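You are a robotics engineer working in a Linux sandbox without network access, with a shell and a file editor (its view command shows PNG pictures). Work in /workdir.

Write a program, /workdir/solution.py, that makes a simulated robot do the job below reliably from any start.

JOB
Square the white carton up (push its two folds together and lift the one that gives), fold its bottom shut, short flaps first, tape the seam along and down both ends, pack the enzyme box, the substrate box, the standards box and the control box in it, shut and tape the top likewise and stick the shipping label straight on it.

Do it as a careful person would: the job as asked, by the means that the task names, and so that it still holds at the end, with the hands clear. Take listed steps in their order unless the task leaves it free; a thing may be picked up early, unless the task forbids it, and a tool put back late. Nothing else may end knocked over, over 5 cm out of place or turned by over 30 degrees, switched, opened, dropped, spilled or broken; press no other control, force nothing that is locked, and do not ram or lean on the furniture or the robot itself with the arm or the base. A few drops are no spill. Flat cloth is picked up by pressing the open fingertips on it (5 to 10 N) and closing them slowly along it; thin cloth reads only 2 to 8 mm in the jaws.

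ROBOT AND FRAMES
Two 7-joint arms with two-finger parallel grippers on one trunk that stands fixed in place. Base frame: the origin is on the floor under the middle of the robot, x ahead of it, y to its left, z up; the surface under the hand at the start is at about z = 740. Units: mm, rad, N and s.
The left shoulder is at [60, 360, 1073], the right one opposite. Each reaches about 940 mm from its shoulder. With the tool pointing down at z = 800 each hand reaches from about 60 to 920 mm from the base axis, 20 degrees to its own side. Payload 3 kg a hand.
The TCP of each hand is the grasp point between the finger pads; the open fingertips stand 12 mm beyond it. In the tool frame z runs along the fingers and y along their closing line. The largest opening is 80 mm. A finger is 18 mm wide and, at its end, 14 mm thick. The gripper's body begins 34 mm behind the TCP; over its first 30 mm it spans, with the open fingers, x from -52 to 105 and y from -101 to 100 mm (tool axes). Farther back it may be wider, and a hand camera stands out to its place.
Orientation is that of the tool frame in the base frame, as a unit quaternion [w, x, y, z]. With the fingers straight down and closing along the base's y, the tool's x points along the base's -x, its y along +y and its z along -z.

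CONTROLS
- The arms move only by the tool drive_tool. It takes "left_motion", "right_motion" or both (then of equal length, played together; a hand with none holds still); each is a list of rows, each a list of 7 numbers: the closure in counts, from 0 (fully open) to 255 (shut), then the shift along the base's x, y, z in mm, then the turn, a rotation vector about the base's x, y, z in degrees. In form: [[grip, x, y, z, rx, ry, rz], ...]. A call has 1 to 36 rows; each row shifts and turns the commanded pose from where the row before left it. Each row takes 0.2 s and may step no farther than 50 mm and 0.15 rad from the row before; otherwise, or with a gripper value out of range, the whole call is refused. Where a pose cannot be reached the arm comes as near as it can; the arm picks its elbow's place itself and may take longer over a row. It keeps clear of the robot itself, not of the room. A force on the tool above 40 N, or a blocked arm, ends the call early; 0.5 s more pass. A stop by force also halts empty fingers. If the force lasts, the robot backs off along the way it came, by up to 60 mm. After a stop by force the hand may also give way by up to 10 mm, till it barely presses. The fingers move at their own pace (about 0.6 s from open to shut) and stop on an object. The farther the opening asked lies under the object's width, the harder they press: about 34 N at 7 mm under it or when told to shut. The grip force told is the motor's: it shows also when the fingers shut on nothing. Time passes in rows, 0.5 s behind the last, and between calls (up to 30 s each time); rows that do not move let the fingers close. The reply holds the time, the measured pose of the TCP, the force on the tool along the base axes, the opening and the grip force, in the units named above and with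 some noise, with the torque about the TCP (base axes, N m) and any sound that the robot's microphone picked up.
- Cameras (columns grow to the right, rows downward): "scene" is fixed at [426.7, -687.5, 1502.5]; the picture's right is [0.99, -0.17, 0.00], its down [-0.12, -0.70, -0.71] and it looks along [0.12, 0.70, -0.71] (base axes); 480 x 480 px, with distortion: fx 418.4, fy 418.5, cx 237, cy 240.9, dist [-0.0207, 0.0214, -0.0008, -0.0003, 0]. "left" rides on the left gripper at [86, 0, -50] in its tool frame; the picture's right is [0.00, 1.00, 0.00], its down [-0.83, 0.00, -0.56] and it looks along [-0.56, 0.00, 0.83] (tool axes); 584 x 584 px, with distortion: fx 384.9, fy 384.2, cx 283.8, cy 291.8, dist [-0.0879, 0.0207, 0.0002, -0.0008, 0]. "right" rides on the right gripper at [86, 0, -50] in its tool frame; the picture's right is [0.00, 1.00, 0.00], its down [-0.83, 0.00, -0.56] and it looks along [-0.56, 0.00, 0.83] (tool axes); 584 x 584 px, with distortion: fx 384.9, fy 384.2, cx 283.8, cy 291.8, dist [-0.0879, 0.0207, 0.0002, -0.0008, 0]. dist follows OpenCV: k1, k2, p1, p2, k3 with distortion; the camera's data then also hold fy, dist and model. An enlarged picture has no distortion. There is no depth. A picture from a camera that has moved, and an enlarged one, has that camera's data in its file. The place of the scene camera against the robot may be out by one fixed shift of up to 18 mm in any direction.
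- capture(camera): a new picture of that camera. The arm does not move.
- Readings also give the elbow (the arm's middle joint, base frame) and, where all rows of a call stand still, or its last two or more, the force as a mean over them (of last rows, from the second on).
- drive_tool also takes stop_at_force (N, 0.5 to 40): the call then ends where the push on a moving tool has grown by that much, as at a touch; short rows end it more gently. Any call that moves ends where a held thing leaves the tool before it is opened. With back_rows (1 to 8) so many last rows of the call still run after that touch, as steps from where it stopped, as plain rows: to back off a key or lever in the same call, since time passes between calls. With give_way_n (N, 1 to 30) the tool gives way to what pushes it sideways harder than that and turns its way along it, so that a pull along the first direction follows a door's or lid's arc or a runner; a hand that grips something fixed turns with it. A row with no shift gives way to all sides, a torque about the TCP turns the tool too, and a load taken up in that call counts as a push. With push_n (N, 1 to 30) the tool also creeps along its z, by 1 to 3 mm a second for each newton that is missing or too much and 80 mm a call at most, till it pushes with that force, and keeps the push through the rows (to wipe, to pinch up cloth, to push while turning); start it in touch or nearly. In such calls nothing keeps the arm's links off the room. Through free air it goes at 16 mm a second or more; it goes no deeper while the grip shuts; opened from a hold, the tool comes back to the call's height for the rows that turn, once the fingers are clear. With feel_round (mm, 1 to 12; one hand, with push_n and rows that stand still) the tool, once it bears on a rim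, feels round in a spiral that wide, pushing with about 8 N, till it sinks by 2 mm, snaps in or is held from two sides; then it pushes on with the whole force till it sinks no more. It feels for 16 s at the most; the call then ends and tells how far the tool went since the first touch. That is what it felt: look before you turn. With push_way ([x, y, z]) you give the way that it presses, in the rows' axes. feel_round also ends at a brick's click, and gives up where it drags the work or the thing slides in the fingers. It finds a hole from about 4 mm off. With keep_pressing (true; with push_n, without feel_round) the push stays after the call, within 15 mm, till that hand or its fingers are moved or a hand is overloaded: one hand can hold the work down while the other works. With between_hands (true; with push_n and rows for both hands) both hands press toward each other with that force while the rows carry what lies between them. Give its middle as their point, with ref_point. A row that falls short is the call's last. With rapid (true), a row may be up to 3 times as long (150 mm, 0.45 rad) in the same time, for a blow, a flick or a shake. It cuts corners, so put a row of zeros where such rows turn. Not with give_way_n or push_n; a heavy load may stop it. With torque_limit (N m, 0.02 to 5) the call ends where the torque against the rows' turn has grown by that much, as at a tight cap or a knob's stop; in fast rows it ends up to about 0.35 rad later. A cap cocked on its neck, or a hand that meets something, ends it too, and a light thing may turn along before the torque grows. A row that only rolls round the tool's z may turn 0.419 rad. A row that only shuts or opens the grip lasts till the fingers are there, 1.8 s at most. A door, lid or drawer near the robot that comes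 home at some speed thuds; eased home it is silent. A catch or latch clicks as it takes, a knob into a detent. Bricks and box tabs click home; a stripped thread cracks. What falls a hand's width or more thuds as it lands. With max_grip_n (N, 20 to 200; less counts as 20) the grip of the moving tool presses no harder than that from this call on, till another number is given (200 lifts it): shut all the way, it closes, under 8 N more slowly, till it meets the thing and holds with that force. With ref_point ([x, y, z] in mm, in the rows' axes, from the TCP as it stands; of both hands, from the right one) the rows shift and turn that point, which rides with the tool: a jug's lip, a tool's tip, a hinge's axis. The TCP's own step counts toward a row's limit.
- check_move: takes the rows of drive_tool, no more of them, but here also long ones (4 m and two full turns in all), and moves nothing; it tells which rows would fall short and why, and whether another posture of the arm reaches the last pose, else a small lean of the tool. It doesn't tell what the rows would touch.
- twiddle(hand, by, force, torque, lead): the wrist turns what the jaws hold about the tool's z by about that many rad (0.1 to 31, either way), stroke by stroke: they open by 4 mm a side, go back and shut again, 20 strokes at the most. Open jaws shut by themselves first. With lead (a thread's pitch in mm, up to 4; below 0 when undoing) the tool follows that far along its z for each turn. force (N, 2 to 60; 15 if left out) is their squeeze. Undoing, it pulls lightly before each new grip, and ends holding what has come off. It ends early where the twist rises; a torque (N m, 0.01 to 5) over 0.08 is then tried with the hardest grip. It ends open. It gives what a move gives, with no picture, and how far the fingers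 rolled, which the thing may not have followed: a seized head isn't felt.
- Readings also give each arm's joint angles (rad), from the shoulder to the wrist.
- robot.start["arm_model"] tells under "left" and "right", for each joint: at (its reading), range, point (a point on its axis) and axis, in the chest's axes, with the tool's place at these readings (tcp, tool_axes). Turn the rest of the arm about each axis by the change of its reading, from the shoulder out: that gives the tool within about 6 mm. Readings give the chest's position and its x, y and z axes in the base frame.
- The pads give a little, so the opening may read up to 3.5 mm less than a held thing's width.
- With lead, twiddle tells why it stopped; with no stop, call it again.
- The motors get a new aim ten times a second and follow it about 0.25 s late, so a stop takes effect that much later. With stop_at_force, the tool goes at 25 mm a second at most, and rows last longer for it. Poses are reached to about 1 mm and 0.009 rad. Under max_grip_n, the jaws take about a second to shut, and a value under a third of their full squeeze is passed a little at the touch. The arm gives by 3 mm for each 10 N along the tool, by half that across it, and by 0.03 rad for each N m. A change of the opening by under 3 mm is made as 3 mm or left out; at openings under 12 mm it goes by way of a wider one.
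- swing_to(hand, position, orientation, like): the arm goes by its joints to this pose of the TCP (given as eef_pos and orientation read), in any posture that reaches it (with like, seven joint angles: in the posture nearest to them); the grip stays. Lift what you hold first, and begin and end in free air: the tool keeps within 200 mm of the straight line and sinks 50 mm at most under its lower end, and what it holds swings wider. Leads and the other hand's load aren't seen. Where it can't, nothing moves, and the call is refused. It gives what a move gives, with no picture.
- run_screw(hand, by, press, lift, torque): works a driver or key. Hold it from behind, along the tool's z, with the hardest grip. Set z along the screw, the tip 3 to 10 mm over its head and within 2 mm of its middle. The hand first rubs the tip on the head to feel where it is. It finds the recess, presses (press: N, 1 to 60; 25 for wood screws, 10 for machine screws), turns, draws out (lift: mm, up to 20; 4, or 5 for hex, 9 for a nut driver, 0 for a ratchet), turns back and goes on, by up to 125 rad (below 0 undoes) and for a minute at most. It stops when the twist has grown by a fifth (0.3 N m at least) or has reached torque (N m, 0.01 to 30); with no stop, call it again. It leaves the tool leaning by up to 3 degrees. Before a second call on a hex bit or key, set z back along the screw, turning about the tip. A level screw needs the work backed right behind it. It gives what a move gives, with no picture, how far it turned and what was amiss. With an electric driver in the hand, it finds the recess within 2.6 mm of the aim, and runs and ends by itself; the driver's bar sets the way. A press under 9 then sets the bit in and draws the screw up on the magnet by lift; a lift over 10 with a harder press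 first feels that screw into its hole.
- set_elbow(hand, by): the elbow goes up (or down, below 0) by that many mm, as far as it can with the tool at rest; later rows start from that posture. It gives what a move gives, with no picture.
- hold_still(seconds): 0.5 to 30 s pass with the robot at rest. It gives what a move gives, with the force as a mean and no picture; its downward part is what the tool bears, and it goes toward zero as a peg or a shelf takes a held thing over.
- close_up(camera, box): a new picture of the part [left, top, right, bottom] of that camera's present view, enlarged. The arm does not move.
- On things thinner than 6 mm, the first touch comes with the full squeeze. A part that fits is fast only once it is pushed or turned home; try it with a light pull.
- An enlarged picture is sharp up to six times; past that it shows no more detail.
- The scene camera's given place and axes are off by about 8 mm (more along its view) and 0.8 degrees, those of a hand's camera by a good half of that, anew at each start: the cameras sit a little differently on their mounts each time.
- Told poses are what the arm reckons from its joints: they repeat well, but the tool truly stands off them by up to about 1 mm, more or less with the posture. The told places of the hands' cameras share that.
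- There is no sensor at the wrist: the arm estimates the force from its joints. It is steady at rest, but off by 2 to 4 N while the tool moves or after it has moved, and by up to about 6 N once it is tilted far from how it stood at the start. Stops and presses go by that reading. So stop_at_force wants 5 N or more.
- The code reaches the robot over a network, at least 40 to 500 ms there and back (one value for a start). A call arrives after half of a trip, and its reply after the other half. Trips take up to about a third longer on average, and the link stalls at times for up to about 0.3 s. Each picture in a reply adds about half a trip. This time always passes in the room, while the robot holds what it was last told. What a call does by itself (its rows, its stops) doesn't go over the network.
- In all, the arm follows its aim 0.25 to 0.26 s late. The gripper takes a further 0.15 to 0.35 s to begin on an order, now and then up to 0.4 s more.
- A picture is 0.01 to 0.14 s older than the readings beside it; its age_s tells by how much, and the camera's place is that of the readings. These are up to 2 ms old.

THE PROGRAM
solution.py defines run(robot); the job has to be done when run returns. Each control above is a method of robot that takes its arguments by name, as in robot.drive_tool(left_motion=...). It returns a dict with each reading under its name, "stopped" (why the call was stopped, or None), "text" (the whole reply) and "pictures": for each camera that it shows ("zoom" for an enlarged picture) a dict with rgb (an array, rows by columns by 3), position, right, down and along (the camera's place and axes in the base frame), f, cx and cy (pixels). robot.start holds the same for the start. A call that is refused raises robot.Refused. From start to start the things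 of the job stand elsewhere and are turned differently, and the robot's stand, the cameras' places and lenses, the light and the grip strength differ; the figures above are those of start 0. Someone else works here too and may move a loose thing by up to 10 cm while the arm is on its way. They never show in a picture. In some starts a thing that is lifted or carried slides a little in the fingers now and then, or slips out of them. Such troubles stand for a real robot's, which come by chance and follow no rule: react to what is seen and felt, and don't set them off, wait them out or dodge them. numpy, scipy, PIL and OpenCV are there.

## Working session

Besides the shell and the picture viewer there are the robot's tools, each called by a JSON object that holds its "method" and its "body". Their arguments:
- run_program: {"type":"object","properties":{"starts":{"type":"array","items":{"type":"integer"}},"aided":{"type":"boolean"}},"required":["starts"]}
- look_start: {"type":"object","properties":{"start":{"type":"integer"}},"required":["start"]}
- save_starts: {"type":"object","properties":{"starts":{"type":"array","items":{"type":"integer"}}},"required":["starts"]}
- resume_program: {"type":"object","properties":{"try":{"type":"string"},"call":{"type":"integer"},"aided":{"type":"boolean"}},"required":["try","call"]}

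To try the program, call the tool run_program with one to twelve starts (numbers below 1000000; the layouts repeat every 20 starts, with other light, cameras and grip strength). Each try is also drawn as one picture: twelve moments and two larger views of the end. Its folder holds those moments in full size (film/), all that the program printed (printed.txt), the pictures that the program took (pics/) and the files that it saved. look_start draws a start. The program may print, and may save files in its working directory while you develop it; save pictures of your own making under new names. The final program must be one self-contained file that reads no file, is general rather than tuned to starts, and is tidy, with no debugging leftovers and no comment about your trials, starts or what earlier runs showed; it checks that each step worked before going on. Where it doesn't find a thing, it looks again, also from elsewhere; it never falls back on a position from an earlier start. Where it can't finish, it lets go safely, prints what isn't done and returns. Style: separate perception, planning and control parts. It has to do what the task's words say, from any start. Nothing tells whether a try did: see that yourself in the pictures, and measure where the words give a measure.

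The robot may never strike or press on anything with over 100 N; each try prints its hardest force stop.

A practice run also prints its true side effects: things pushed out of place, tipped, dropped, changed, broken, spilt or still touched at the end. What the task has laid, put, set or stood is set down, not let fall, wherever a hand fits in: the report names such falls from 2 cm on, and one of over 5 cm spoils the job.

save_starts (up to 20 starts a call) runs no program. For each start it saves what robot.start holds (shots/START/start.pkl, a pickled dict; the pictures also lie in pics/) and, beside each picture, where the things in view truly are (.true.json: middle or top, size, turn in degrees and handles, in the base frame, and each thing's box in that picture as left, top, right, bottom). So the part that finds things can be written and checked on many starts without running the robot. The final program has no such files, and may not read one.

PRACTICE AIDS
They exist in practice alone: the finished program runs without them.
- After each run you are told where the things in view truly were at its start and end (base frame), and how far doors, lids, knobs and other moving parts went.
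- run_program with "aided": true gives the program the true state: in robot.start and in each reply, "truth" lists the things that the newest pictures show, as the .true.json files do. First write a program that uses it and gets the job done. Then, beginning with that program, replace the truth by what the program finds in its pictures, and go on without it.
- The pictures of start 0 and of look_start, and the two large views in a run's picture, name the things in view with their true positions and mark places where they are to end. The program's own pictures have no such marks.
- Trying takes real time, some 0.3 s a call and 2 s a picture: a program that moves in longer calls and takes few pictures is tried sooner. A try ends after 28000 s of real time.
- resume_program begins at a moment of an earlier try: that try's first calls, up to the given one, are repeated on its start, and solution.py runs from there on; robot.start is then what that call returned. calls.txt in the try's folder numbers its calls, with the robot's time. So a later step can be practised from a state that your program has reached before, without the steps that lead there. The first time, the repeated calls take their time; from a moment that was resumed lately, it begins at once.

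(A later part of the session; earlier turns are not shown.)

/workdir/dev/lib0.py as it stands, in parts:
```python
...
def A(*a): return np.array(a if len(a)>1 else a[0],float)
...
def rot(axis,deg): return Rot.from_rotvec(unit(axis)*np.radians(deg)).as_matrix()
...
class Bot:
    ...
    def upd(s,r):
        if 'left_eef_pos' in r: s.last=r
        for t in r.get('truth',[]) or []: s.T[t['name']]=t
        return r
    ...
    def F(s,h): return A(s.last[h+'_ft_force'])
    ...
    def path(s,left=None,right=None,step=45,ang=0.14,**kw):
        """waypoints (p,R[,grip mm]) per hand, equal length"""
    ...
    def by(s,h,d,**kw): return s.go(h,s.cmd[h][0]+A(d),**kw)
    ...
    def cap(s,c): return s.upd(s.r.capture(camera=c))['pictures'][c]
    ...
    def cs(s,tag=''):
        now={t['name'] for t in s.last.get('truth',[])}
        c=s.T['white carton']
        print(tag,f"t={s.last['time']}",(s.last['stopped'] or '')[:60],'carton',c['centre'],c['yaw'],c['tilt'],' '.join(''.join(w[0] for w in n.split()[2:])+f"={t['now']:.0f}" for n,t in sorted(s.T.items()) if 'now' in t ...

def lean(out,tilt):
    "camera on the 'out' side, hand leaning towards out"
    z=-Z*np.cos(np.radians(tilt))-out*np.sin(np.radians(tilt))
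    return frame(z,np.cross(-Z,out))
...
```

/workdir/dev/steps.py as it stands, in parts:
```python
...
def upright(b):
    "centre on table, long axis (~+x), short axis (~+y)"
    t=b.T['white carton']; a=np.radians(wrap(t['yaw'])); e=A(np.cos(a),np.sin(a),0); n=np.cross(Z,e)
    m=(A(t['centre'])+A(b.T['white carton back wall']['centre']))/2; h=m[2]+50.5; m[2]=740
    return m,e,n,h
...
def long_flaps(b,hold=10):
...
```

View /workdir/tmp/m1.jpg

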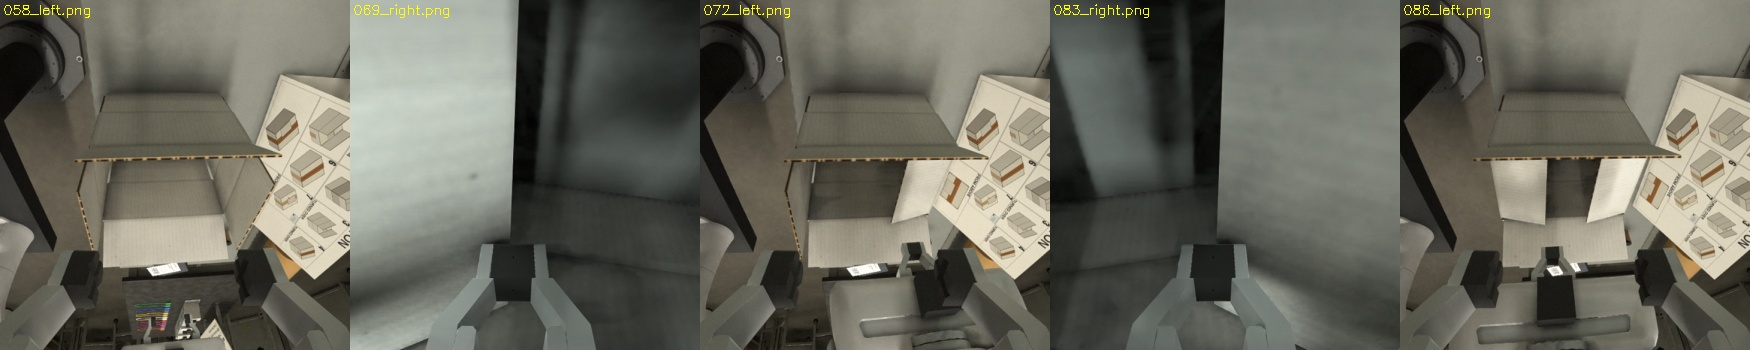

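```bash
cd /workdir && ls -la . dev && cat dev/lib0.py dev/steps.py dev/e5.py
```

```text
.:
total 64
drwxr-xr-x  8 agent agent  4096 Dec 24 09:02 .
drwxr-xr-x 22 root  root   4096 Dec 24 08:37 ..
drwxr-xr-x  2 agent agent  4096 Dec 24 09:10 dev
-rwxr-xr-x  1 agent agent    55 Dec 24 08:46 mk
-rwxr-xr-x  1 agent agent    90 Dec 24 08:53 p
drwxr-xr-x  2 agent agent  4096 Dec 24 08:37 pics
drwxr-xr-x 16 agent agent  4096 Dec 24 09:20 runs
drwxr-xr-x 22 agent agent  4096 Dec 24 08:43 shots
-rw-r--r--  1 agent agent 12365 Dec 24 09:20 solution.py
drwxr-xr-x  3 agent agent  4096 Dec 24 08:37 start0
drwxr-xr-x  2 agent agent  4096 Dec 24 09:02 tmp
-rwxr-xr-x  1 agent agent   312 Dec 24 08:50 v

dev:
total 44
drwxr-xr-x 2 agent agent 4096 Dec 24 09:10 .
drwxr-xr-x 8 agent agent 4096 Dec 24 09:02 ..
-rw-r--r-- 1 agent agent  846 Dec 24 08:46 e1.py
-rw-r--r-- 1 agent agent  545 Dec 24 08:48 e2.py
-rw-r--r-- 1 agent agent 2104 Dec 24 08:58 e3.py
-rw-r--r-- 1 agent agent  954 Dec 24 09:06 e4.py
-rw-r--r-- 1 agent agent  485 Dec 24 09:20 e5.py
-rw-r--r-- 1 agent agent 6415 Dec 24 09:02 lib0.py
-rw-r--r-- 1 agent agent 5465 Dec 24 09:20 steps.py
import numpy as np, cv2, time
from scipy.spatial.transform import Rotation as Rot
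np.set_printoptions(precision=1,suppress=True,linewidth=200)
def A(*a): return np.array(a if len(a)>1 else a[0],float)
def unit(v): v=A(v); return v/np.linalg.norm(v)
X,Y,Z=np.eye(3)
def rot(axis,deg): return Rot.from_rotvec(unit(axis)*np.radians(deg)).as_matrix()
def frame(z,y):
    z=unit(z); y=unit(A(y)-z*np.dot(y,z)); return np.column_stack([np.cross(y,z),y,z])
DOWN=frame(-Z,Y)
def q2R(q): return Rot.from_quat([q[1],q[2],q[3],q[0]]).as_matrix()
def R2q(R): q=Rot.from_matrix(R).as_quat(); return [float(q[3]),float(q[0]),float(q[1]),float(q[2])]
def cnt(mm): return int(round(np.clip(255*(1-mm/80),0,255)))
CAMP=A(86,0,-50); CAMR=np.column_stack([A(0,1,0),unit((-0.827,0,-0.5625)),unit((-0.5625,0,0.827))])
def cam_pose(eye,target,right):
    a=unit(A(target)-A(eye)); r=unit(A(right)-a*np.dot(right,a)); C=np.column_stack([r,np.cross(a,r),a])
    R=C@CAMR.T; return A(eye)-R@CAMP,R
class Bot:
    def __init__(s,robot):
        s.r=robot; s.T={}; s.upd(robot.start)
        s.cmd={h:s.pose(h) for h in('left','right')}
        s.g={h:(cnt(s.last[h+'_grip_width']) if s.last[h+'_gripper_force']<5 else 255) for h in('left','right')}
    def upd(s,r):
        if 'left_eef_pos' in r: s.last=r
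        for t in r.get('truth',[]) or []: s.T[t['name']]=t
        return r
    def pose(s,h): return A(s.last[h+'_eef_pos']),q2R(s.last[h+'_orientation'])
    def F(s,h): return A(s.last[h+'_ft_force'])
    def st(s,tag=''):
        L=s.last
        print(f"{tag} t={L['time']}",L.get('stopped') or '',*[f"\n   {h[0]} p{A(L[h+'_eef_pos'])} d{A(L[h+'_eef_pos'])-s.cmd[h][0]} F{s.F(h)} T{L[h+'_torque']} w{L[h+'_grip_width']} q{np.round(L[h+'_joint angles'],2).tolist()}" for h in('left','right')])
    def path(s,left=None,right=None,step=45,ang=0.14,**kw):
        """waypoints (p,R[,grip mm]) per hand, equal length"""
        W={h:w for h,w in(('left',left),('right',right)) if w is not None}
        n=len(next(iter(W.values()))); rows={h:[] for h in W}; cur={h:s.cmd[h] for h in W}; poses={h:[] for h in W}
        for i in range(n):
            seg={}
            for h in W:
                w=W[h][i]; p=cur[h][0] if w[0] is None else A(w[0]); R=cur[h][1] if w[1] is None else w[1]
                if len(w)>2: s.g[h]=cnt(w[2])
                seg[h]=(p-cur[h][0],Rot.from_matrix(R@cur[h][1].T).as_rotvec(),cur[h]); cur[h]=(p,R)
            k=max(1,*[int(np.ceil(max(np.linalg.norm(d)/step,np.linalg.norm(v)/ang))) for d,v,_ in seg.values()])
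            for h,(d,v,c) in seg.items():
                for j in range(k):
                    rows[h].append([s.g[h],*map(float,d/k),*map(float,np.degrees(v/k))])
                    poses[h].append((c[0]+d*(j+1)/k,Rot.from_rotvec(v*(j+1)/k).as_matrix()@c[1]))
        N=len(next(iter(rows.values())))
        for i in range(0,N,36):
            r=s.upd(s.r.drive_tool(**{h+'_motion':rows[h][i:i+36] for h in W},**kw))
            for h in W: s.cmd[h]=poses[h][min(N,i+36)-1]
            if r['stopped']:
                for h in W: s.cmd[h]=s.pose(h)
                return r['stopped']
        if 'push_n' in kw or 'give_way_n' in kw:
            for h in W: s.cmd[h]=s.pose(h)
    def go(s,h,p=None,R=None,g=None,**kw):
        return s.path(**{h:[(p,R) if g is None else (p,R,g)]},**kw)
    def by(s,h,d,**kw): return s.go(h,s.cmd[h][0]+A(d),**kw)
    def swing(s,h,p,R,like=None):
        kw={} if like is None else dict(like=[float(x) for x in like])
        r=s.upd(s.r.swing_to(hand=h,position=[float(x) for x in p],orientation=R2q(R),**kw)); s.cmd[h]=s.pose(h); return r['stopped']
    def cap(s,c): return s.upd(s.r.capture(camera=c))['pictures'][c]
    def zoom(s,c,box): return s.upd(s.r.close_up(camera=c,box=[int(b) for b in box]))['pictures']['zoom']
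    def zoom_at(s,p,rad,c='scene'):
        if c=='scene':
            if not hasattr(s,'sc'): s.sc=s.r.start['pictures'].get('scene') or s.cap('scene')
            P=s.sc; o=A(P['position']); C=np.column_stack([P['right'],P['down'],P['along']]); f,cx,cy,N=P['f'],P['cx'],P['cy'],480
        else:
            q,R=s.pose(c); o=q+R@CAMP; C=R@CAMR; f,cx,cy,N=385,290,290,584
        v=C.T@(A(p)-o); u=A(cx,cy)+f*v[:2]/v[2]; r=min(f*rad/v[2],N/2-1); u=np.clip(u,r,N-r)
        return s.zoom(c,[u[0]-r,u[1]-r,u[0]+r,u[1]+r])
    def cs(s,tag=''):
        now={t['name'] for t in s.last.get('truth',[])}
        c=s.T['white carton']
        print(tag,f"t={s.last['time']}",(s.last['stopped'] or '')[:60],'carton',c['centre'],c['yaw'],c['tilt'],' '.join(''.join(w[0] for w in n.split()[2:])+f"={t['now']:.0f}" for n,t in sorted(s.T.items()) if 'now' in t and n in now and abs(t['now'])>.6 and 'back wall' not in n),'FL',s.F('left'),'FR',s.F('right'))

def lean(out,tilt):
    "camera on the 'out' side, hand leaning towards out"
    z=-Z*np.cos(np.radians(tilt))-out*np.sin(np.radians(tilt))
    return frame(z,np.cross(-Z,out))
def axes(b):
    t=b.T['white carton']; c=A(t['centre']); c[2]=740; a=np.radians(t['yaw']); return c,-A(np.cos(a),np.sin(a),0),A(-np.sin(a),np.cos(a),0)
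def wrap(a,p=180): return (a+p/2)%p-p/2
def park(b,x0,y):
    for i,n in enumerate(sorted(('enzyme','substrate','standards','control'),key=lambda n:-b.T[n+' box']['centre'][1])):
        t=b.T[n+' box']; p=A(t['centre']); R=rot(Z,wrap(t['yaw']+20)-20)@DOWN; q=A(x0+i*90,y,p[2]+1)
        b.path(left=[(p+Z*100,R,80),(p,R),(p,R,0),(p,R),(p,R),(p+Z*70,R),(q+Z*70,DOWN),(q+Z*10,DOWN),(q,DOWN),(q,DOWN),(q,DOWN,80),(q,DOWN),(q+Z*100,DOWN)])
def gun_grab(b,gx=-35):
    t=b.T['blue tape gun']; G=rot(Z,t['yaw']); o=A(t['centre']); o[2]=740
    p=o+G@A(gx,-18,32); R=G@DOWN; b.gun_home=(p,R); b.roller=DOWN.T@(A(141.5,-50.5,29)-A(gx,-18,32)); b.gc=DOWN.T@(A(0,0,29)-A(gx,-18,32))
    b.path(right=[(p+Z*120,R,60),(p+Z*15,R),(p,R),(p,R),(p,R,0)]+[(p,R)]*5)
    b.go('right',p+Z*60,step=15)
def gs(b,tag=''):
    t=b.T['blue tape gun']; p,R=b.pose('right')
    print(tag,(b.last['stopped'] or '')[:70],'gun slip',R.T@(A(t['centre'])-p)-b.gc,'h',R.T@(A(t['handles'][0])-p),'roller',p+R@b.roller,'F',b.F('right'),'T',b.last['right_torque'],b.last['right_grip_width'],b.last['right_gripper_force'],[l for l in b.last['text'].split('\n') if 'sound' in l or 'hear' in l])
def gun_pose(b,p,travel,ln):
    "roller centre at p; handle leaning ln degrees towards travel"
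    ax=np.cross(travel,Z); R=rot(ax,-ln)@frame(ax,-travel); return p-R@b.roller,R
def drag(b,q):
    c,u,v=axes(b); R=frame(-Z,u); p=c-u*60+Z*26
    b.path(right=[(p+Z*60,R,80),(p+Z*6,R)]); b.go('right',p-Z*4,step=2)
    b.go('right',A(q[0],q[1]-60,b.cmd['right'][0][2]),DOWN,step=10,ang=.03); b.by('right',Z*80); b.cs('drag')
def square(b):
    c,u,v=axes(b); RL=lean(u,0)
    def tip(p,R,z=6): return p-R@A(-9,0,z),R,50
    def fork(p,t,z): R=rot(v,t)@frame(-Z,u); return p-R@A(0,-40,z),R,80
    D=lambda th:-u*np.cos(np.radians(th))+Z*np.sin(np.radians(th))
    b.path(left=[tip(c+u*135+Z*120,RL)],right=[fork(c-u*305+Z*80,12,12)])
    b.path(left=[tip(c+u*128+Z*8,RL)],right=[fork(c-u*300+Z*5,12,12)],step=15)
    b.path(left=[tip(c+u*119+Z*8,RL)],right=[fork(c-u*294+Z*5,12,12)],step=5)
    b.path(right=[fork(c-u*285+Z*5,12,12)],step=2)
    L=[];Rr=[]
    for th in (8,14,20,30,45,60):
        k=np.clip((th-30)/50,0,1)
        L.append(tip(c+u*(119+4*k)+Z*8+D(th)*25*k,lean(u,40*k))); Rr.append(fork(c-u*(116+min(7,th/6))+Z*3+D(th)*170,12,7))
    def top(th,t=6): R=rot(v,t)@frame(-Z,u); return c-u*123+Z*3+D(th)*170+u*79+Z*3.5-R@A(0,40,12),R,80
    b.path(left=L+[tip(c+u*123+Z*8+D(th)*25,lean(u,40)) for th in (70,80,88)],right=Rr+[top(th) for th in (70,80,88)],step=6,ang=.05)
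    off=-Z*3; b.by('right',off); b.cs('press')
    b.path(left=[(b.cmd['left'][0]+u*20+Z*50,None),(b.cmd['left'][0]+u*250+Z*220,DOWN)],step=20)
    b.path(right=[(top(x)[0]+off,None) for x in np.linspace(88,134,20)[1:]]); b.cs('over')
    b.upd(b.r.hold_still(seconds=20)); b.cs()
    b.path(right=[(top(x)[0]+off,None) for x in np.linspace(134,88,15)[1:]])
    b.by('right',Z*5); b.by('right',Z*5-u*30,step=5); b.by('right',Z*60); b.cs('rel')
def stand(b,q):
    c,u,v=axes(b); th=np.radians(b.T['white carton left wall']['now'])
    R0=frame(v,-Z); R0=rot(Z,25)@R0; E=c+v*135-u*170*np.cos(th); rel=-v*255+Z*175
    p=E+rel; b.path(right=[(p-v*80+Z*70,None),(p-v*70,R0,40)],ang=.1); b.st()
    b.path(right=[(p,R0),(p,R0),(p,R0,0)]+[(p,R0)]*4,step=10); b.cs('pinch'); b.cap('right')
    for a0 in(0,30,60):
        b.path(right=[(E-v*200*np.sin(np.radians(a))+rot(u,a)@rel+Z*1,rot(u,a)@R0) for a in range(a0+3,a0+31,3)]); b.cs(a0+30)
    b.cap('scene'); p,R=b.cmd['right']; m=E-v*(200-88); Q=frame(Z,u).T
    b.path(right=[(m+(A(*q,740)-m)*k+rot(Z,-90*k)@Q@(p-m),rot(Z,-90*k)@Q@R) for k in np.linspace(0,1,25)]); b.cs('yaw'); b.st()
    p,R=b.cmd['right']; b.path(right=[(p,R,40)]*4+[(p+Z*60,R),(p+Z*80-Y*150,DOWN)],step=20); b.cap('scene'); b.cs('free')
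def upright(b):
    "centre on table, long axis (~+x), short axis (~+y)"
    t=b.T['white carton']; a=np.radians(wrap(t['yaw'])); e=A(np.cos(a),np.sin(a),0); n=np.cross(Z,e)
    m=(A(t['centre'])+A(b.T['white carton back wall']['centre']))/2; h=m[2]+50.5; m[2]=740
    return m,e,n,h
def short_flap(b,hand,s,amax=135,hold=3):
    m,e,n,h=upright(b); out=e*s; cam=-n if hand=='right' else n
    H=m+out*121.75-cam*22; H[2]=h-3.5
    def P(a,dr=0):
        d=Z*np.cos(np.radians(a))-out*np.sin(np.radians(a)); f=out*np.cos(np.radians(a))+Z*np.sin(np.radians(a))
        R=rot(np.cross(out,Z),12*np.clip((a-90)/30,0,1))@lean(cam,0)
        if a<=90: return H+d*(85.5+dr)+f*1.75+out*6*a/90+Z*12,R,0
        return H+d*65.5+f*1.75-R@A(0,14*np.sign(R[:,1]@out),12),R,0
    b.path(**{hand:[P(0,50),P(0,10)]}); b.path(**{hand:[P(0,-1)]},step=3); b.cs('tip')
    for a0,a1 in((0,20),(20,45),(45,90),(90,120),(120,amax)):
        stop=b.path(**{hand:[P(a,-1) for a in np.arange(a0+5,a1+1,5)]}); b.cs(a1); assert not stop or a1>90
    b.upd(b.r.hold_still(seconds=hold)); b.cap(hand)
    b.path(**{hand:[P(a) for a in np.arange(amax,75,-10)]}); b.by(hand,Z*120); b.cs('rel')
def spread(b,amax=50,hold=3):
    m,e,n,h=upright(b); m[2]=h
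    def P(out,a,dr=0,gap=0):
        d=Z*np.cos(np.radians(a))+out*np.sin(np.radians(a)); f=-out*np.cos(np.radians(a))+Z*np.sin(np.radians(a))
        R=lean(out,10); return m+out*86.75+d*(68+dr)+f*(1.75+gap)-R@A(8,0,9),R,60
    both=lambda L,**k:b.path(left=[P(n,*x) for x in L],right=[P(-n,*x) for x in L],**k)
    b.path(left=[P(n,0,70,-60)],right=[P(-n,0,70,-60)])
    print(both([(0,50,15),(0,0,15)],step=15)); b.st()
    both([(a,) for a in range(0,amax+1,5)]); b.cs('spread'); b.upd(b.r.hold_still(seconds=hold))
    both([(a,) for a in range(amax,14,-5)]); b.path(**{k:[(b.cmd[k][0]+Z*70,None),(b.cmd[k][0]+Z*70+s*n*150,None)] for k,s in(('left',1),('right',-1))}); b.cs('rel')
def long_flaps(b,hold=10):
    m,e,n,h=upright(b); m[2]=h
    def P(out,a,r=55,gap=0):
        d=Z*np.cos(np.radians(a))-out*np.sin(np.radians(a)); f=out*np.cos(np.radians(a))+Z*np.sin(np.radians(a))
        R=lean(out,np.interp(a,(-30,60),(55,35))); return m+out*86.75+d*r+f*(1.75+gap+5)-R@A(-4,0,7),R,70
    both=lambda L,**k:b.path(left=[P(n,*x) for x in L],right=[P(-n,*x) for x in L],**k)
    up=lambda w:(w[0]+Z*80,)+w[1:]
    b.path(left=[up(P(n,-30,70,30))],right=[up(P(-n,-30,70,30))]); both([(-30,70,30),(-30,70,5)],step=15)
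    for a0,a1 in((-30,0),(0,10),(10,20),(20,50),(50,90)):
        stop=both([(a,np.interp(a,(30,90),(70,55))) for a in range(a0+2,a1+1,2)]); b.cs(a1); assert not stop
    b.st(); b.upd(b.r.hold_still(seconds=hold)); b.cs()
    both([(a,) for a in range(90,30,-5)]); b.path(**{k:[(b.cmd[k][0]+Z*70+s*n*150,None)] for k,s in(('left',1),('right',-1))}); b.cs('rel')
def hold_down(b,x=-75,tilt=20):
    m,e,n,h=upright(b); m[2]=h+1.75; R=lean(-e,tilt); p=m+e*x+Z*5-R@A(4,0,7)
    b.path(left=[(p+Z*120,R,44),(p+Z*80,R)]); b.go('left',p-Z*6,step=4); b.cs('held')
def run(robot):
    b=Bot(robot); long_flaps(b); b.cap('scene'); hold_down(b); b.go('right',*cam_pose((600,-220,1100),(546,50,900),(-1,0,0))); b.cap('right'); b.cap('left')
    b.go('right',(600,-330,1000),DOWN); b.cap('right')
    gun_grab(b); gs(b,'lift')
    m,e,n,h=upright(b); m[2]=h+1.75
    b.path(right=[(b.cmd['right'][0]+A(-100,0,200),None),gun_pose(b,m+e*100-n*250+Z*40,-e,0),gun_pose(b,m+e*150+Z*40,-e,0)],step=30,ang=.1); gs(b,'up'); b.cap('left'); b.cap('scene'); b.cs()
```

View /workdir/start0/pics/000_scene.png

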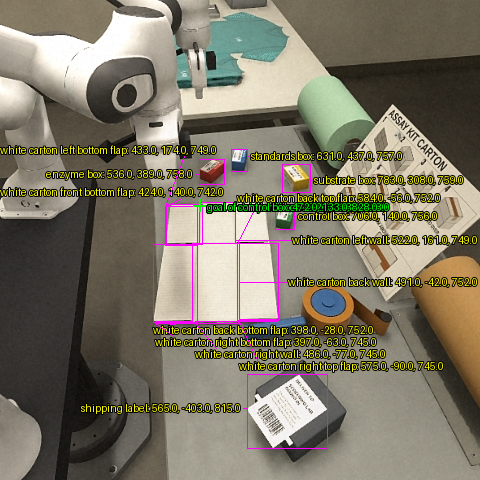

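```bash
cd /workdir && ls runs runs/014_start12 runs/014_start12/pics pics tmp; cat runs/015_start12/printed.txt | tail -20; cat shots/12/pics/*scene*.true.json | head -c 5000
```

```text
pics:

runs:
002_start1
003_start9
004_start1
005_start12
006_start12
007_start12
008_start12
009_start12
010_start12
011_start12
012_start12
013_start12
014_start12
015_start12

runs/014_start12:
calls.txt
film
film.png
pics
printed.txt
solution.py

runs/014_start12/pics:
048_scene.json
048_scene.png
058_left.json
058_left.png
069_right.json
069_right.png
072_left.json
072_left.png
083_right.json
083_right.png
086_left.json
086_left.png

tmp:
cam.py
g.py
m1.jpg
m2.jpg
mont.py
0 t=221.6  carton [548.0, 136.0, 878.0] -179.0 90 bbf=1 btf=-2 fbf=1 ftf=1 lbf=74 rbf=77 rw=88 FL [-1.1  3.2 -1. ] FR [ 0.5 -4.5 -0.8]
10 t=223.3  carton [547.0, 134.0, 878.0] -180.0 90 bbf=10 btf=-2 fbf=8 ftf=1 lbf=75 rbf=78 rw=90 FL [-2.7  8.  -3.4] FR [  3.1 -10.1  -1.5]
20 t=225.0  carton [550.0, 134.0, 877.0] -180.0 90 bbf=11 btf=-2 fbf=9 ftf=1 lbf=75 rbf=78 rw=90 FL [-1.9 31.4 -2.1] FR [  2.7 -32.5  -1.1]
50 t=226.3 stopped in row 3 (left hand): the force on the tool passed i carton [551.0, 135.0, 877.0] -180.0 90 bbf=10 btf=-2 fbf=9 lbf=75 rbf=77 rw=90 FL [1.4 4.6 0.2] FR [-0.8 -5.5  0.9]
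Traceback (most recent call last):
  File "solution.py", line 178, in run
    b=Bot(robot); long_flaps(b); b.cap('scene'); hold_down(b); b.go('right',*cam_pose((600,-220,1100),(546,50,900),(-1,0,0))); b.cap('right'); b.cap('left')
                  ~~~~~~~~~~^^^
  File "solution.py", line 171, in long_flaps
    stop=both([(a,np.interp(a,(30,90),(70,55))) for a in range(a0+2,a1+1,2)]); b.cs(a1); assert not stop
                                                                                                ^^^^^^^^
AssertionError
{"time_s": 0.0, "things": [{"name": "white carton", "centre": [581.0, 90.0, 742.0], "size": [240.0, 101.0, 4.0], "yaw": -93.0, "tilt": 0, "foot_top_z": [740.0, 743.0], "box": [215, 253, 265, 283]}, {"name": "enzyme box", "centre": [472.0, 345.0, 758.0], "size": [70.0, 45.0, 36.0], "yaw": 0.0, "tilt": 0, "foot_top_z": [740.0, 776.0], "box": [226, 298, 251, 321]}, {"name": "white carton inside", "top": [537.0, 92.0, 828.0], "size": [228.0, 158.0], "yaw": -93.0}, {"name": "substrate box", "centre": [620.0, 319.0, 759.0], "size": [80.0, 50.0, 38.0], "yaw": 176.0, "tilt": 0, "foot_top_z": [740.0, 778.0], "box": [190, 278, 217, 303]}, {"name": "standards box", "centre": [734.0, 297.0, 757.0], "size": [75.0, 42.0, 34.0], "yaw": 45.0, "tilt": 0, "foot_top_z": [740.0, 774.0], "box": [168, 267, 191, 286]}, {"name": "control box", "centre": [542.0, 499.0, 756.0], "size": [60.0, 40.0, 32.0], "yaw": -172.0, "tilt": 0, "foot_top_z": [740.0, 772.0], "box": [185, 323, 207, 344]}, {"name": "white carton back top flap", "centre": [666.0, -85.0, 752.0], "handles": [[701.0, -87.0, 752.0]], "moves": "turns", "axis": [0.05, 1.0, 0.0], "pivot": [623.0, -83.0, 752.0], "now": 0.0, "shut_open": [90.0, 0.0], "box": [232, 211, 271, 244]}, {"name": "white carton back wall", "centre":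 [572.0, -80.0, 752.0], "moves": "turns", "axis": [-1.0, 0.05, 0.0], "pivot": [566.0, -200.0, 750.0], "now": 178.0, "shut_open": [90.0, 0.0], "box": [240, 211, 294, 254]}, {"name": "leaflet", "centre": [885.0, -17.0, 873.0], "size": [420.0, 193.0, 265.0], "yaw": -89.0, "tilt": 0, "foot_top_z": [740.0, 1005.0], "box": [140, 134, 219, 258]}, {"name": "blue tape gun", "centre": [664.0, -334.0, 769.0], "size": [307.0, 125.0, 58.0], "yaw": 0.0, "tilt": 0, "foot_top_z": [740.0, 798.0], "handles": [[571.0, -352.0, 769.0]], "box": [249, 166, 311, 200]}, {"name": "white carton left bottom flap", "centre": [494.0, 130.0, 749.0], "handles": [[457.0, 104.0, 750.0]], "moves": "turns", "axis": [-0.05, -1.0, 0.03], "pivot": [537.0, 127.0, 749.0], "now": 0.0, "shut_open": [90.0, 0.0], "box": [239, 253, 283, 290]}, {"name": "white carton left wall", "centre": [583.0, 125.0, 749.0], "moves": "turns", "axis": [-1.0, 0.05, 0.0], "pivot": [579.0, 40.0, 750.0], "now": 2.0, "shut_open": [90.0, 0.0], "box": [217, 245, 262, 282]}, {"name": "white carton back bottom flap", "centre": [478.0, -75.0, 752.0], "handles": [[442.0, -112.0, 752.0]], "moves": "turns", "axis": [-0.05, -1.0, 0.0], "pivot": [522.0, -77.0, 752.0], "now": 0.0, "shut_open": [90.0, 0.0], "box": [264, 220, 313, 261]}, {"name": "white carton front bottom flap", "centre": [488.0, 95.0, 742.0], "handles": [[455.0, 136.0, 742.0]], "moves": "turns", "axis": [0.05, 1.0, 0.0], "pivot": [531.0, 92.0, 742.0], "now": 0.0, "shut_open": [90.0, 0.0], "box": [240, 252, 293, 291]}, {"name": "white carton front top flap", "centre": [675.0, 85.0, 742.0], "handles": [[710.0, 83.0, 742.0]], "moves": "turns", "axis": [-0.05, -1.0, 0.0], "pivot": [632.0, 87.0, 742.0], "now": 0.0, "shut_open": [90.0, 0.0], "box": [196, 241, 240, 272]}, {"name": "white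 carton left top flap", "centre": [673.0, 120.0, 749.0], "handles": [[708.0, 118.0, 749.0]], "moves": "turns", "axis": [0.05, 1.0, -0.03], "pivot": [630.0, 122.0, 749.0], "now": 0.0, "shut_open": [90.0, 0.0], "box": [197, 242, 240, 272]}]}
```

```bash
cd /workdir && cat > dev/e6.py <<'E'
def deep(b,hand,s,amax,hold):
    m,e,n,h=upright(b); out=e*s; cam=-n if hand=='right' else n
    H=m+out*121.75-cam*22; H[2]=h-3.5
    def P(a):
        d=Z*np.cos(np.radians(a))-out*np.sin(np.radians(a)); f=out*np.cos(np.radians(a))+Z*np.sin(np.radians(a))
        R=rot(np.cross(out,Z),12*np.clip((a-90)/30,0,1))@lean(cam,0)
        return H+d*np.interp(a,(120,150),(62,52))+f*1.75-R@A(0,14*np.sign(R[:,1]@out),12),R,0
    w=P(70); b.path(**{hand:[(w[0]+Z*100,)+w[1:],w]})
    for a0,a1 in((70,90),(90,120),(120,130),(130,135),(135,140),(140,145),(145,150)):
        if a1>amax: break
        stop=b.path(**{hand:[P(a) for a in np.arange(a0+2.5,a1+1,2.5)]}); b.cs(a1)
        if stop or np.linalg.norm(b.F(hand))>15: break
    for k in range(hold//10): b.upd(b.r.hold_still(seconds=10)); b.cs('h')
    b.path(**{hand:[P(a) for a in np.arange(a1-5,75,-10)]}); b.by(hand,Z*120); b.cs('rel')
    b.upd(b.r.hold_still(seconds=10)); b.cs('later')
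def run(robot):
    b=Bot(robot); b.cap('scene'); deep(b,'right',1,150,30); b.cap('right'); deep(b,'right',-1,130,30); b.cap('right'); b.by('right',(0,-200,50))
    long_flaps(b,30); b.cap('scene')
E
./mk lib0.py steps.py e6.py
```

```text
(no output)
```

{"method": "resume_program", "body": {"try": "014_start12", "call": 66, "aided": true}}

```text
start 12: the program crashed; ended at 342 s after 34 calls; force stops 1, the hardest at 44 N; side effects: kit carton back bottom is still touched; kit carton front bottom is still touched; picture: runs/016_start12/film.png
truly, at the start (base frame, mm): white carton middle [581.0, 90.0, 742.0], turned -93.0 degrees; enzyme box middle [472.0, 345.0, 758.0], turned 0.0 degrees; white carton inside top [537.0, 92.0, 828.0], turned -93.0 degrees; substrate box middle [620.0, 319.0, 759.0], turned 176.0 degrees; standards box middle [734.0, 297.0, 757.0], turned 45.0 degrees; control box middle [542.0, 499.0, 756.0], turned -172.0 degrees; white carton back top flap middle [666.0, -85.0, 752.0], turned to 0.0 degrees (shut 90.0, open 0.0); white carton back wall middle [572.0, -80.0, 752.0], turned to 178.0 degrees (shut 90.0, open 0.0); leaflet middle [885.0, -17.0, 873.0], turned -89.0 degrees; blue tape gun middle [664.0, -334.0, 769.0], turned 0.0 degrees; white carton left bottom flap middle [494.0, 130.0, 749.0], turned to 0.0 degrees (shut 90.0, open 0.0); white carton left wall middle [583.0, 125.0, 749.0], turned to 2.0 degrees (shut 90.0, open 0.0); white carton back bottom flap middle [478.0, -75.0, 752.0], turned to 0.0 degrees (shut 90.0, open 0.0); white carton front bottom flap middle [488.0, 95.0, 742.0], turned to 0.0 degrees (shut 90.0, open 0.0); white carton front top flap middle [675.0, 85.0,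 742.0], turned to 0.0 degrees (shut 90.0, open 0.0); white carton left top flap middle [673.0, 120.0, 749.0], turned to 0.0 degrees (shut 90.0, open 0.0)
truly, at the end (base frame, mm): white carton middle [562.0, 139.0, 877.0], turned -180.0 degrees; enzyme box middle [551.0, 520.0, 758.0], turned 0.0 degrees; white carton inside top [562.0, 53.0, 921.0], turned -180.0 degrees; substrate box middle [640.0, 520.0, 759.0], turned -180.0 degrees; standards box middle [729.0, 520.0, 757.0], turned 0.0 degrees; control box middle [460.0, 520.0, 756.0], turned -180.0 degrees; shipping label middle [581.0, -517.0, 815.0], turned -72.0 degrees; white carton front bottom flap middle [562.0, 129.0, 969.0], turned to 13.3 degrees (shut 90.0, open 0.0); white carton back bottom flap middle [562.0, -27.0, 970.0], turned to 10.0 degrees (shut 90.0, open 0.0); white carton back wall middle [562.0, -34.0, 877.0], turned to 90.4 degrees (shut 90.0, open 0.0); white carton right bottom flap middle [482.0, 52.0, 932.0], turned to 77.8 degrees (shut 90.0, open 0.0); white carton left bottom flap middle [641.0, 53.0, 930.0], turned to 81.7 degrees (shut 90.0, open 0.0); white carton right wall middle [440.0, 52.0, 876.0], turned to 89.6 degrees (shut 90.0, open 0.0); white carton left wall middle [684.0, 53.0, 877.0], turned to 89.6 degrees (shut 90.0, open 0.0); white carton front top flap middle [562.0, 139.0, 783.0], turned to 1.0 degrees (shut 90.0, open 0.0); white carton back top flap middle [562.0, -36.0, 783.0], turned to -2.0 degrees (shut 90.0, open 0.0)
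truly, parts that move: white carton back top flap turns from 90 (shut) to 0 (open) degrees: 0 at the start, -2 to 0 on the way, -2 at the end; white carton back wall turns from 90 (shut) to 0 (open) degrees: 178 at the start, 90.4 to 178 on the way, 90.4 at the end; white carton left bottom flap turns from 90 (shut) to 0 (open) degrees: 0 at the start, 0 to 134.5 on the way, 81.7 at the end; white carton left wall turns from 90 (shut) to 0 (open) degrees: 2 at the start, 2 to 89.6 on the way, 89.6 at the end; white carton back bottom flap turns from 90 (shut) to 0 (open) degrees: 0 at the start, -26.4 to 10 on the way, 10 at the end; white carton front bottom flap turns from 90 (shut) to 0 (open) degrees: 0 at the start, -26.5 to 14.7 on the way, 13.3 at the end; white carton front top flap turns from 90 (shut) to 0 (open) degrees: 0 at the start, 0 to 1 on the way, 1 at the end; white carton left top flap turns from 90 (shut) to 0 (open) degrees: 0 at the start, -0.1 to 0 on the way, -0.1 at the end
1.6  carton [564.0, 138.0, 876.0] -179.0 90 bbf=-26 fbf=-26 lbf=82 lw=88 rbf=77 rw=88 FL [-1.6 -1.  -0.2] FR [-0.3 -0.5 -0.8]
90 t=275.9  carton [565.0, 137.0, 876.0] -179.0 90 bbf=-26 fbf=-26 lbf=82 lw=88 rbf=90 rw=88 FL [ 0.3 -0.6 -1.5] FR [-0.3 -0.7  2.2]
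120 t=279.0  carton [564.0, 138.0, 876.0] -179.0 90 bbf=-26 btf=-2 fbf=-26 ftf=1 lbf=95 rbf=119 rw=88 FL [-0.2 -0.5 -2.2] FR [-1.5 -0.8  4.2]
130 t=280.5  carton [560.0, 138.0, 876.0] -179.0 90 bbf=-26 btf=-2 fbf=-26 ftf=1 lbf=100 rbf=126 rw=88 FL [-0.1 -0.4 -1.9] FR [ 0.1 -0.7  5. ]
h t=291.2  carton [560.0, 138.0, 876.0] -179.0 90 bbf=-26 btf=-2 fbf=-26 ftf=1 lbf=100 rbf=127 rw=88 FL [-0.1 -0.4 -2.2] FR [ 0.3 -0.5  4.7]
h t=301.9  carton [560.0, 138.0, 876.0] -179.0 90 bbf=-26 btf=-2 fbf=-26 ftf=1 lbf=100 rbf=127 rw=88 FL [-0.1 -0.5 -2.1] FR [ 0.4 -0.4  4.3]
h t=312.6  carton [559.0, 138.0, 876.0] -179.0 90 bbf=-26 btf=-2 fbf=-26 ftf=1 lbf=100 rbf=127 rw=88 FL [-0.2 -0.3 -1.9] FR [ 0.5 -0.2  4.2]
rel t=315.8  carton [558.0, 138.0, 876.0] -179.0 90 bbf=-26 fbf=-26 ftf=1 lbf=82 lw=88 rbf=77 rw=88 FL [-0.6 -0.7 -0.3] FR [ 0.8 -1.  -1.7]
later t=326.5  carton [558.0, 138.0, 876.0] -179.0 90 bbf=-26 fbf=-26 ftf=1 lbf=82 lw=88 rbf=77 rw=88 FL [-0.6 -0.7 -0.2] FR [ 0.  -0.8 -1.5]
0 t=336.6  carton [559.0, 139.0, 878.0] -179.0 90 bbf=1 btf=-2 fbf=1 ftf=1 lbf=82 lw=88 rbf=77 rw=88 FL [-1.1  2.5 -1.5] FR [ 0.  -4.   0.2]
10 t=338.3  carton [558.0, 141.0, 879.0] 180.0 90 bbf=8 btf=-2 fbf=14 ftf=1 lbf=82 lw=89 rbf=78 rw=89 FL [-0.6  3.9 -2.3] FR [ 0.9 -4.1 -0.3]
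20 t=340.0  carton [560.0, 140.0, 877.0] -180.0 90 bbf=10 btf=-2 fbf=15 ftf=1 lbf=82 lw=89 rbf=78 rw=89 FL [-3.  22.9 -1.6] FR [  2.8 -26.8   0.2]
50 t=341.6 stopped in row 5 (right hand): the force on the tool passed  carton [562.0, 139.0, 877.0] -180.0 90 bbf=10 btf=-2 fbf=13 ftf=1 lbf=82 lw=90 rbf=78 rw=90 FL [2.  4.5 2.5] FR [-0.3 -4.6 -0.2]
Traceback (most recent call last):
  File "solution.py", line 194, in run
    long_flaps(b,30); b.cap('scene')
    ~~~~~~~~~~^^^^^^
  File "solution.py", line 171, in long_flaps
    stop=both([(a,np.interp(a,(30,90),(70,55))) for a in range(a0+2,a1+1,2)]); b.cs(a1); assert not stop
                                                                                                ^^^^^^^^
AssertionError
```

```bash
cd /workdir && ./p | head -14 | cut -c1-200
```

```text
90 t=216.3  carton [547.0, 137.0, 876.0] -179.0 90 bbf=-26 fbf=-26 ftf=1 lbf=90 lw=88 rbf=77 rw=88 FL [ 0.2 -0.3 -1.4] FR [ 0.5 -0.6  0.7]
120 t=219.4  carton [549.0, 137.0, 876.0] -179.0 90 bbf=-26 btf=-2 fbf=-26 ftf=1 lbf=118 lw=88 rbf=95 FL [-0.8  1.4 -1.2] FR [0.8 1.1 3.6]
130 t=221.0  carton [554.0, 137.0, 876.0] -179.0 90 bbf=-26 btf=-2 fbf=-26 ftf=1 lbf=125 lw=88 rbf=100 FL [-1.4  0.9 -0.4] FR [-2.8 -0.7  3.3]
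135 t=222.1  carton [556.0, 137.0, 876.0] -179.0 90 bbf=-26 btf=-2 fbf=-26 ftf=1 lbf=128 lw=88 rbf=102 FL [-1.1  0.9 -0.5] FR [-2.2  0.1  3.8]
140 t=223.2  carton [560.0, 137.0, 876.0] -179.0 90 bbf=-26 btf=-2 fbf=-26 ftf=1 lbf=130 lw=88 rbf=102 FL [-0.5  0.5  0. ] FR [-2.6  0.9  2.8]
145 t=224.3  carton [562.0, 137.0, 876.0] -179.0 90 bbf=-26 btf=-2 fbf=-26 ftf=1 lbf=133 lw=88 rbf=104 FL [-1.2 -0.2 -0.4] FR [-3.   0.   3.4]
150 t=225.4  carton [566.0, 137.0, 876.0] -179.0 90 bbf=-26 btf=-2 fbf=-26 ftf=1 lbf=134 lw=88 rbf=104 FL [-1.3  0.2 -1.2] FR [-1.2  1.2  2.6]
h t=236.1  carton [566.0, 137.0, 876.0] -179.0 90 bbf=-26 btf=-2 fbf=-26 ftf=1 lbf=134 lw=88 rbf=104 FL [-1.2  0.4 -1.2] FR [-1.4  1.4  2.2]
h t=246.8  carton [566.0, 137.0, 876.0] -179.0 90 bbf=-26 btf=-2 fbf=-26 ftf=1 lbf=134 lw=88 rbf=104 FL [-1.3  0.5 -1.2] FR [-1.5  1.4  2.5]
h t=257.5  carton [566.0, 137.0, 876.0] -179.0 90 bbf=-26 btf=-2 fbf=-26 ftf=1 lbf=134 lw=88 rbf=104 FL [-1.5  0.4 -1.1] FR [-1.2  1.1  2.3]
rel t=260.8  carton [564.0, 138.0, 876.0] -179.0 90 bbf=-26 fbf=-26 lbf=82 lw=88 rbf=77 rw=88 FL [-1.8 -0.8 -0.5] FR [-0.8 -0.2 -1.4]
later t=271.6  carton [564.0, 138.0, 876.0] -179.0 90 bbf=-26 fbf=-26 lbf=82 lw=88 rbf=77 rw=88 FL [-1.6 -1.  -0.2] FR [-0.3 -0.5 -0.8]
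90 t=275.9  carton [565.0, 137.0, 876.0] -179.0 90 bbf=-26 fbf=-26 lbf=82 lw=88 rbf=90 rw=88 FL [ 0.3 -0.6 -1.5] FR [-0.3 -0.7  2.2]
120 t=279.0  carton [564.0, 138.0, 876.0] -179.0 90 bbf=-26 btf=-2 fbf=-26 ftf=1 lbf=95 rbf=119 rw=88 FL [-0.2 -0.5 -2.2] FR [-1.5 -0.8  4.2]
```

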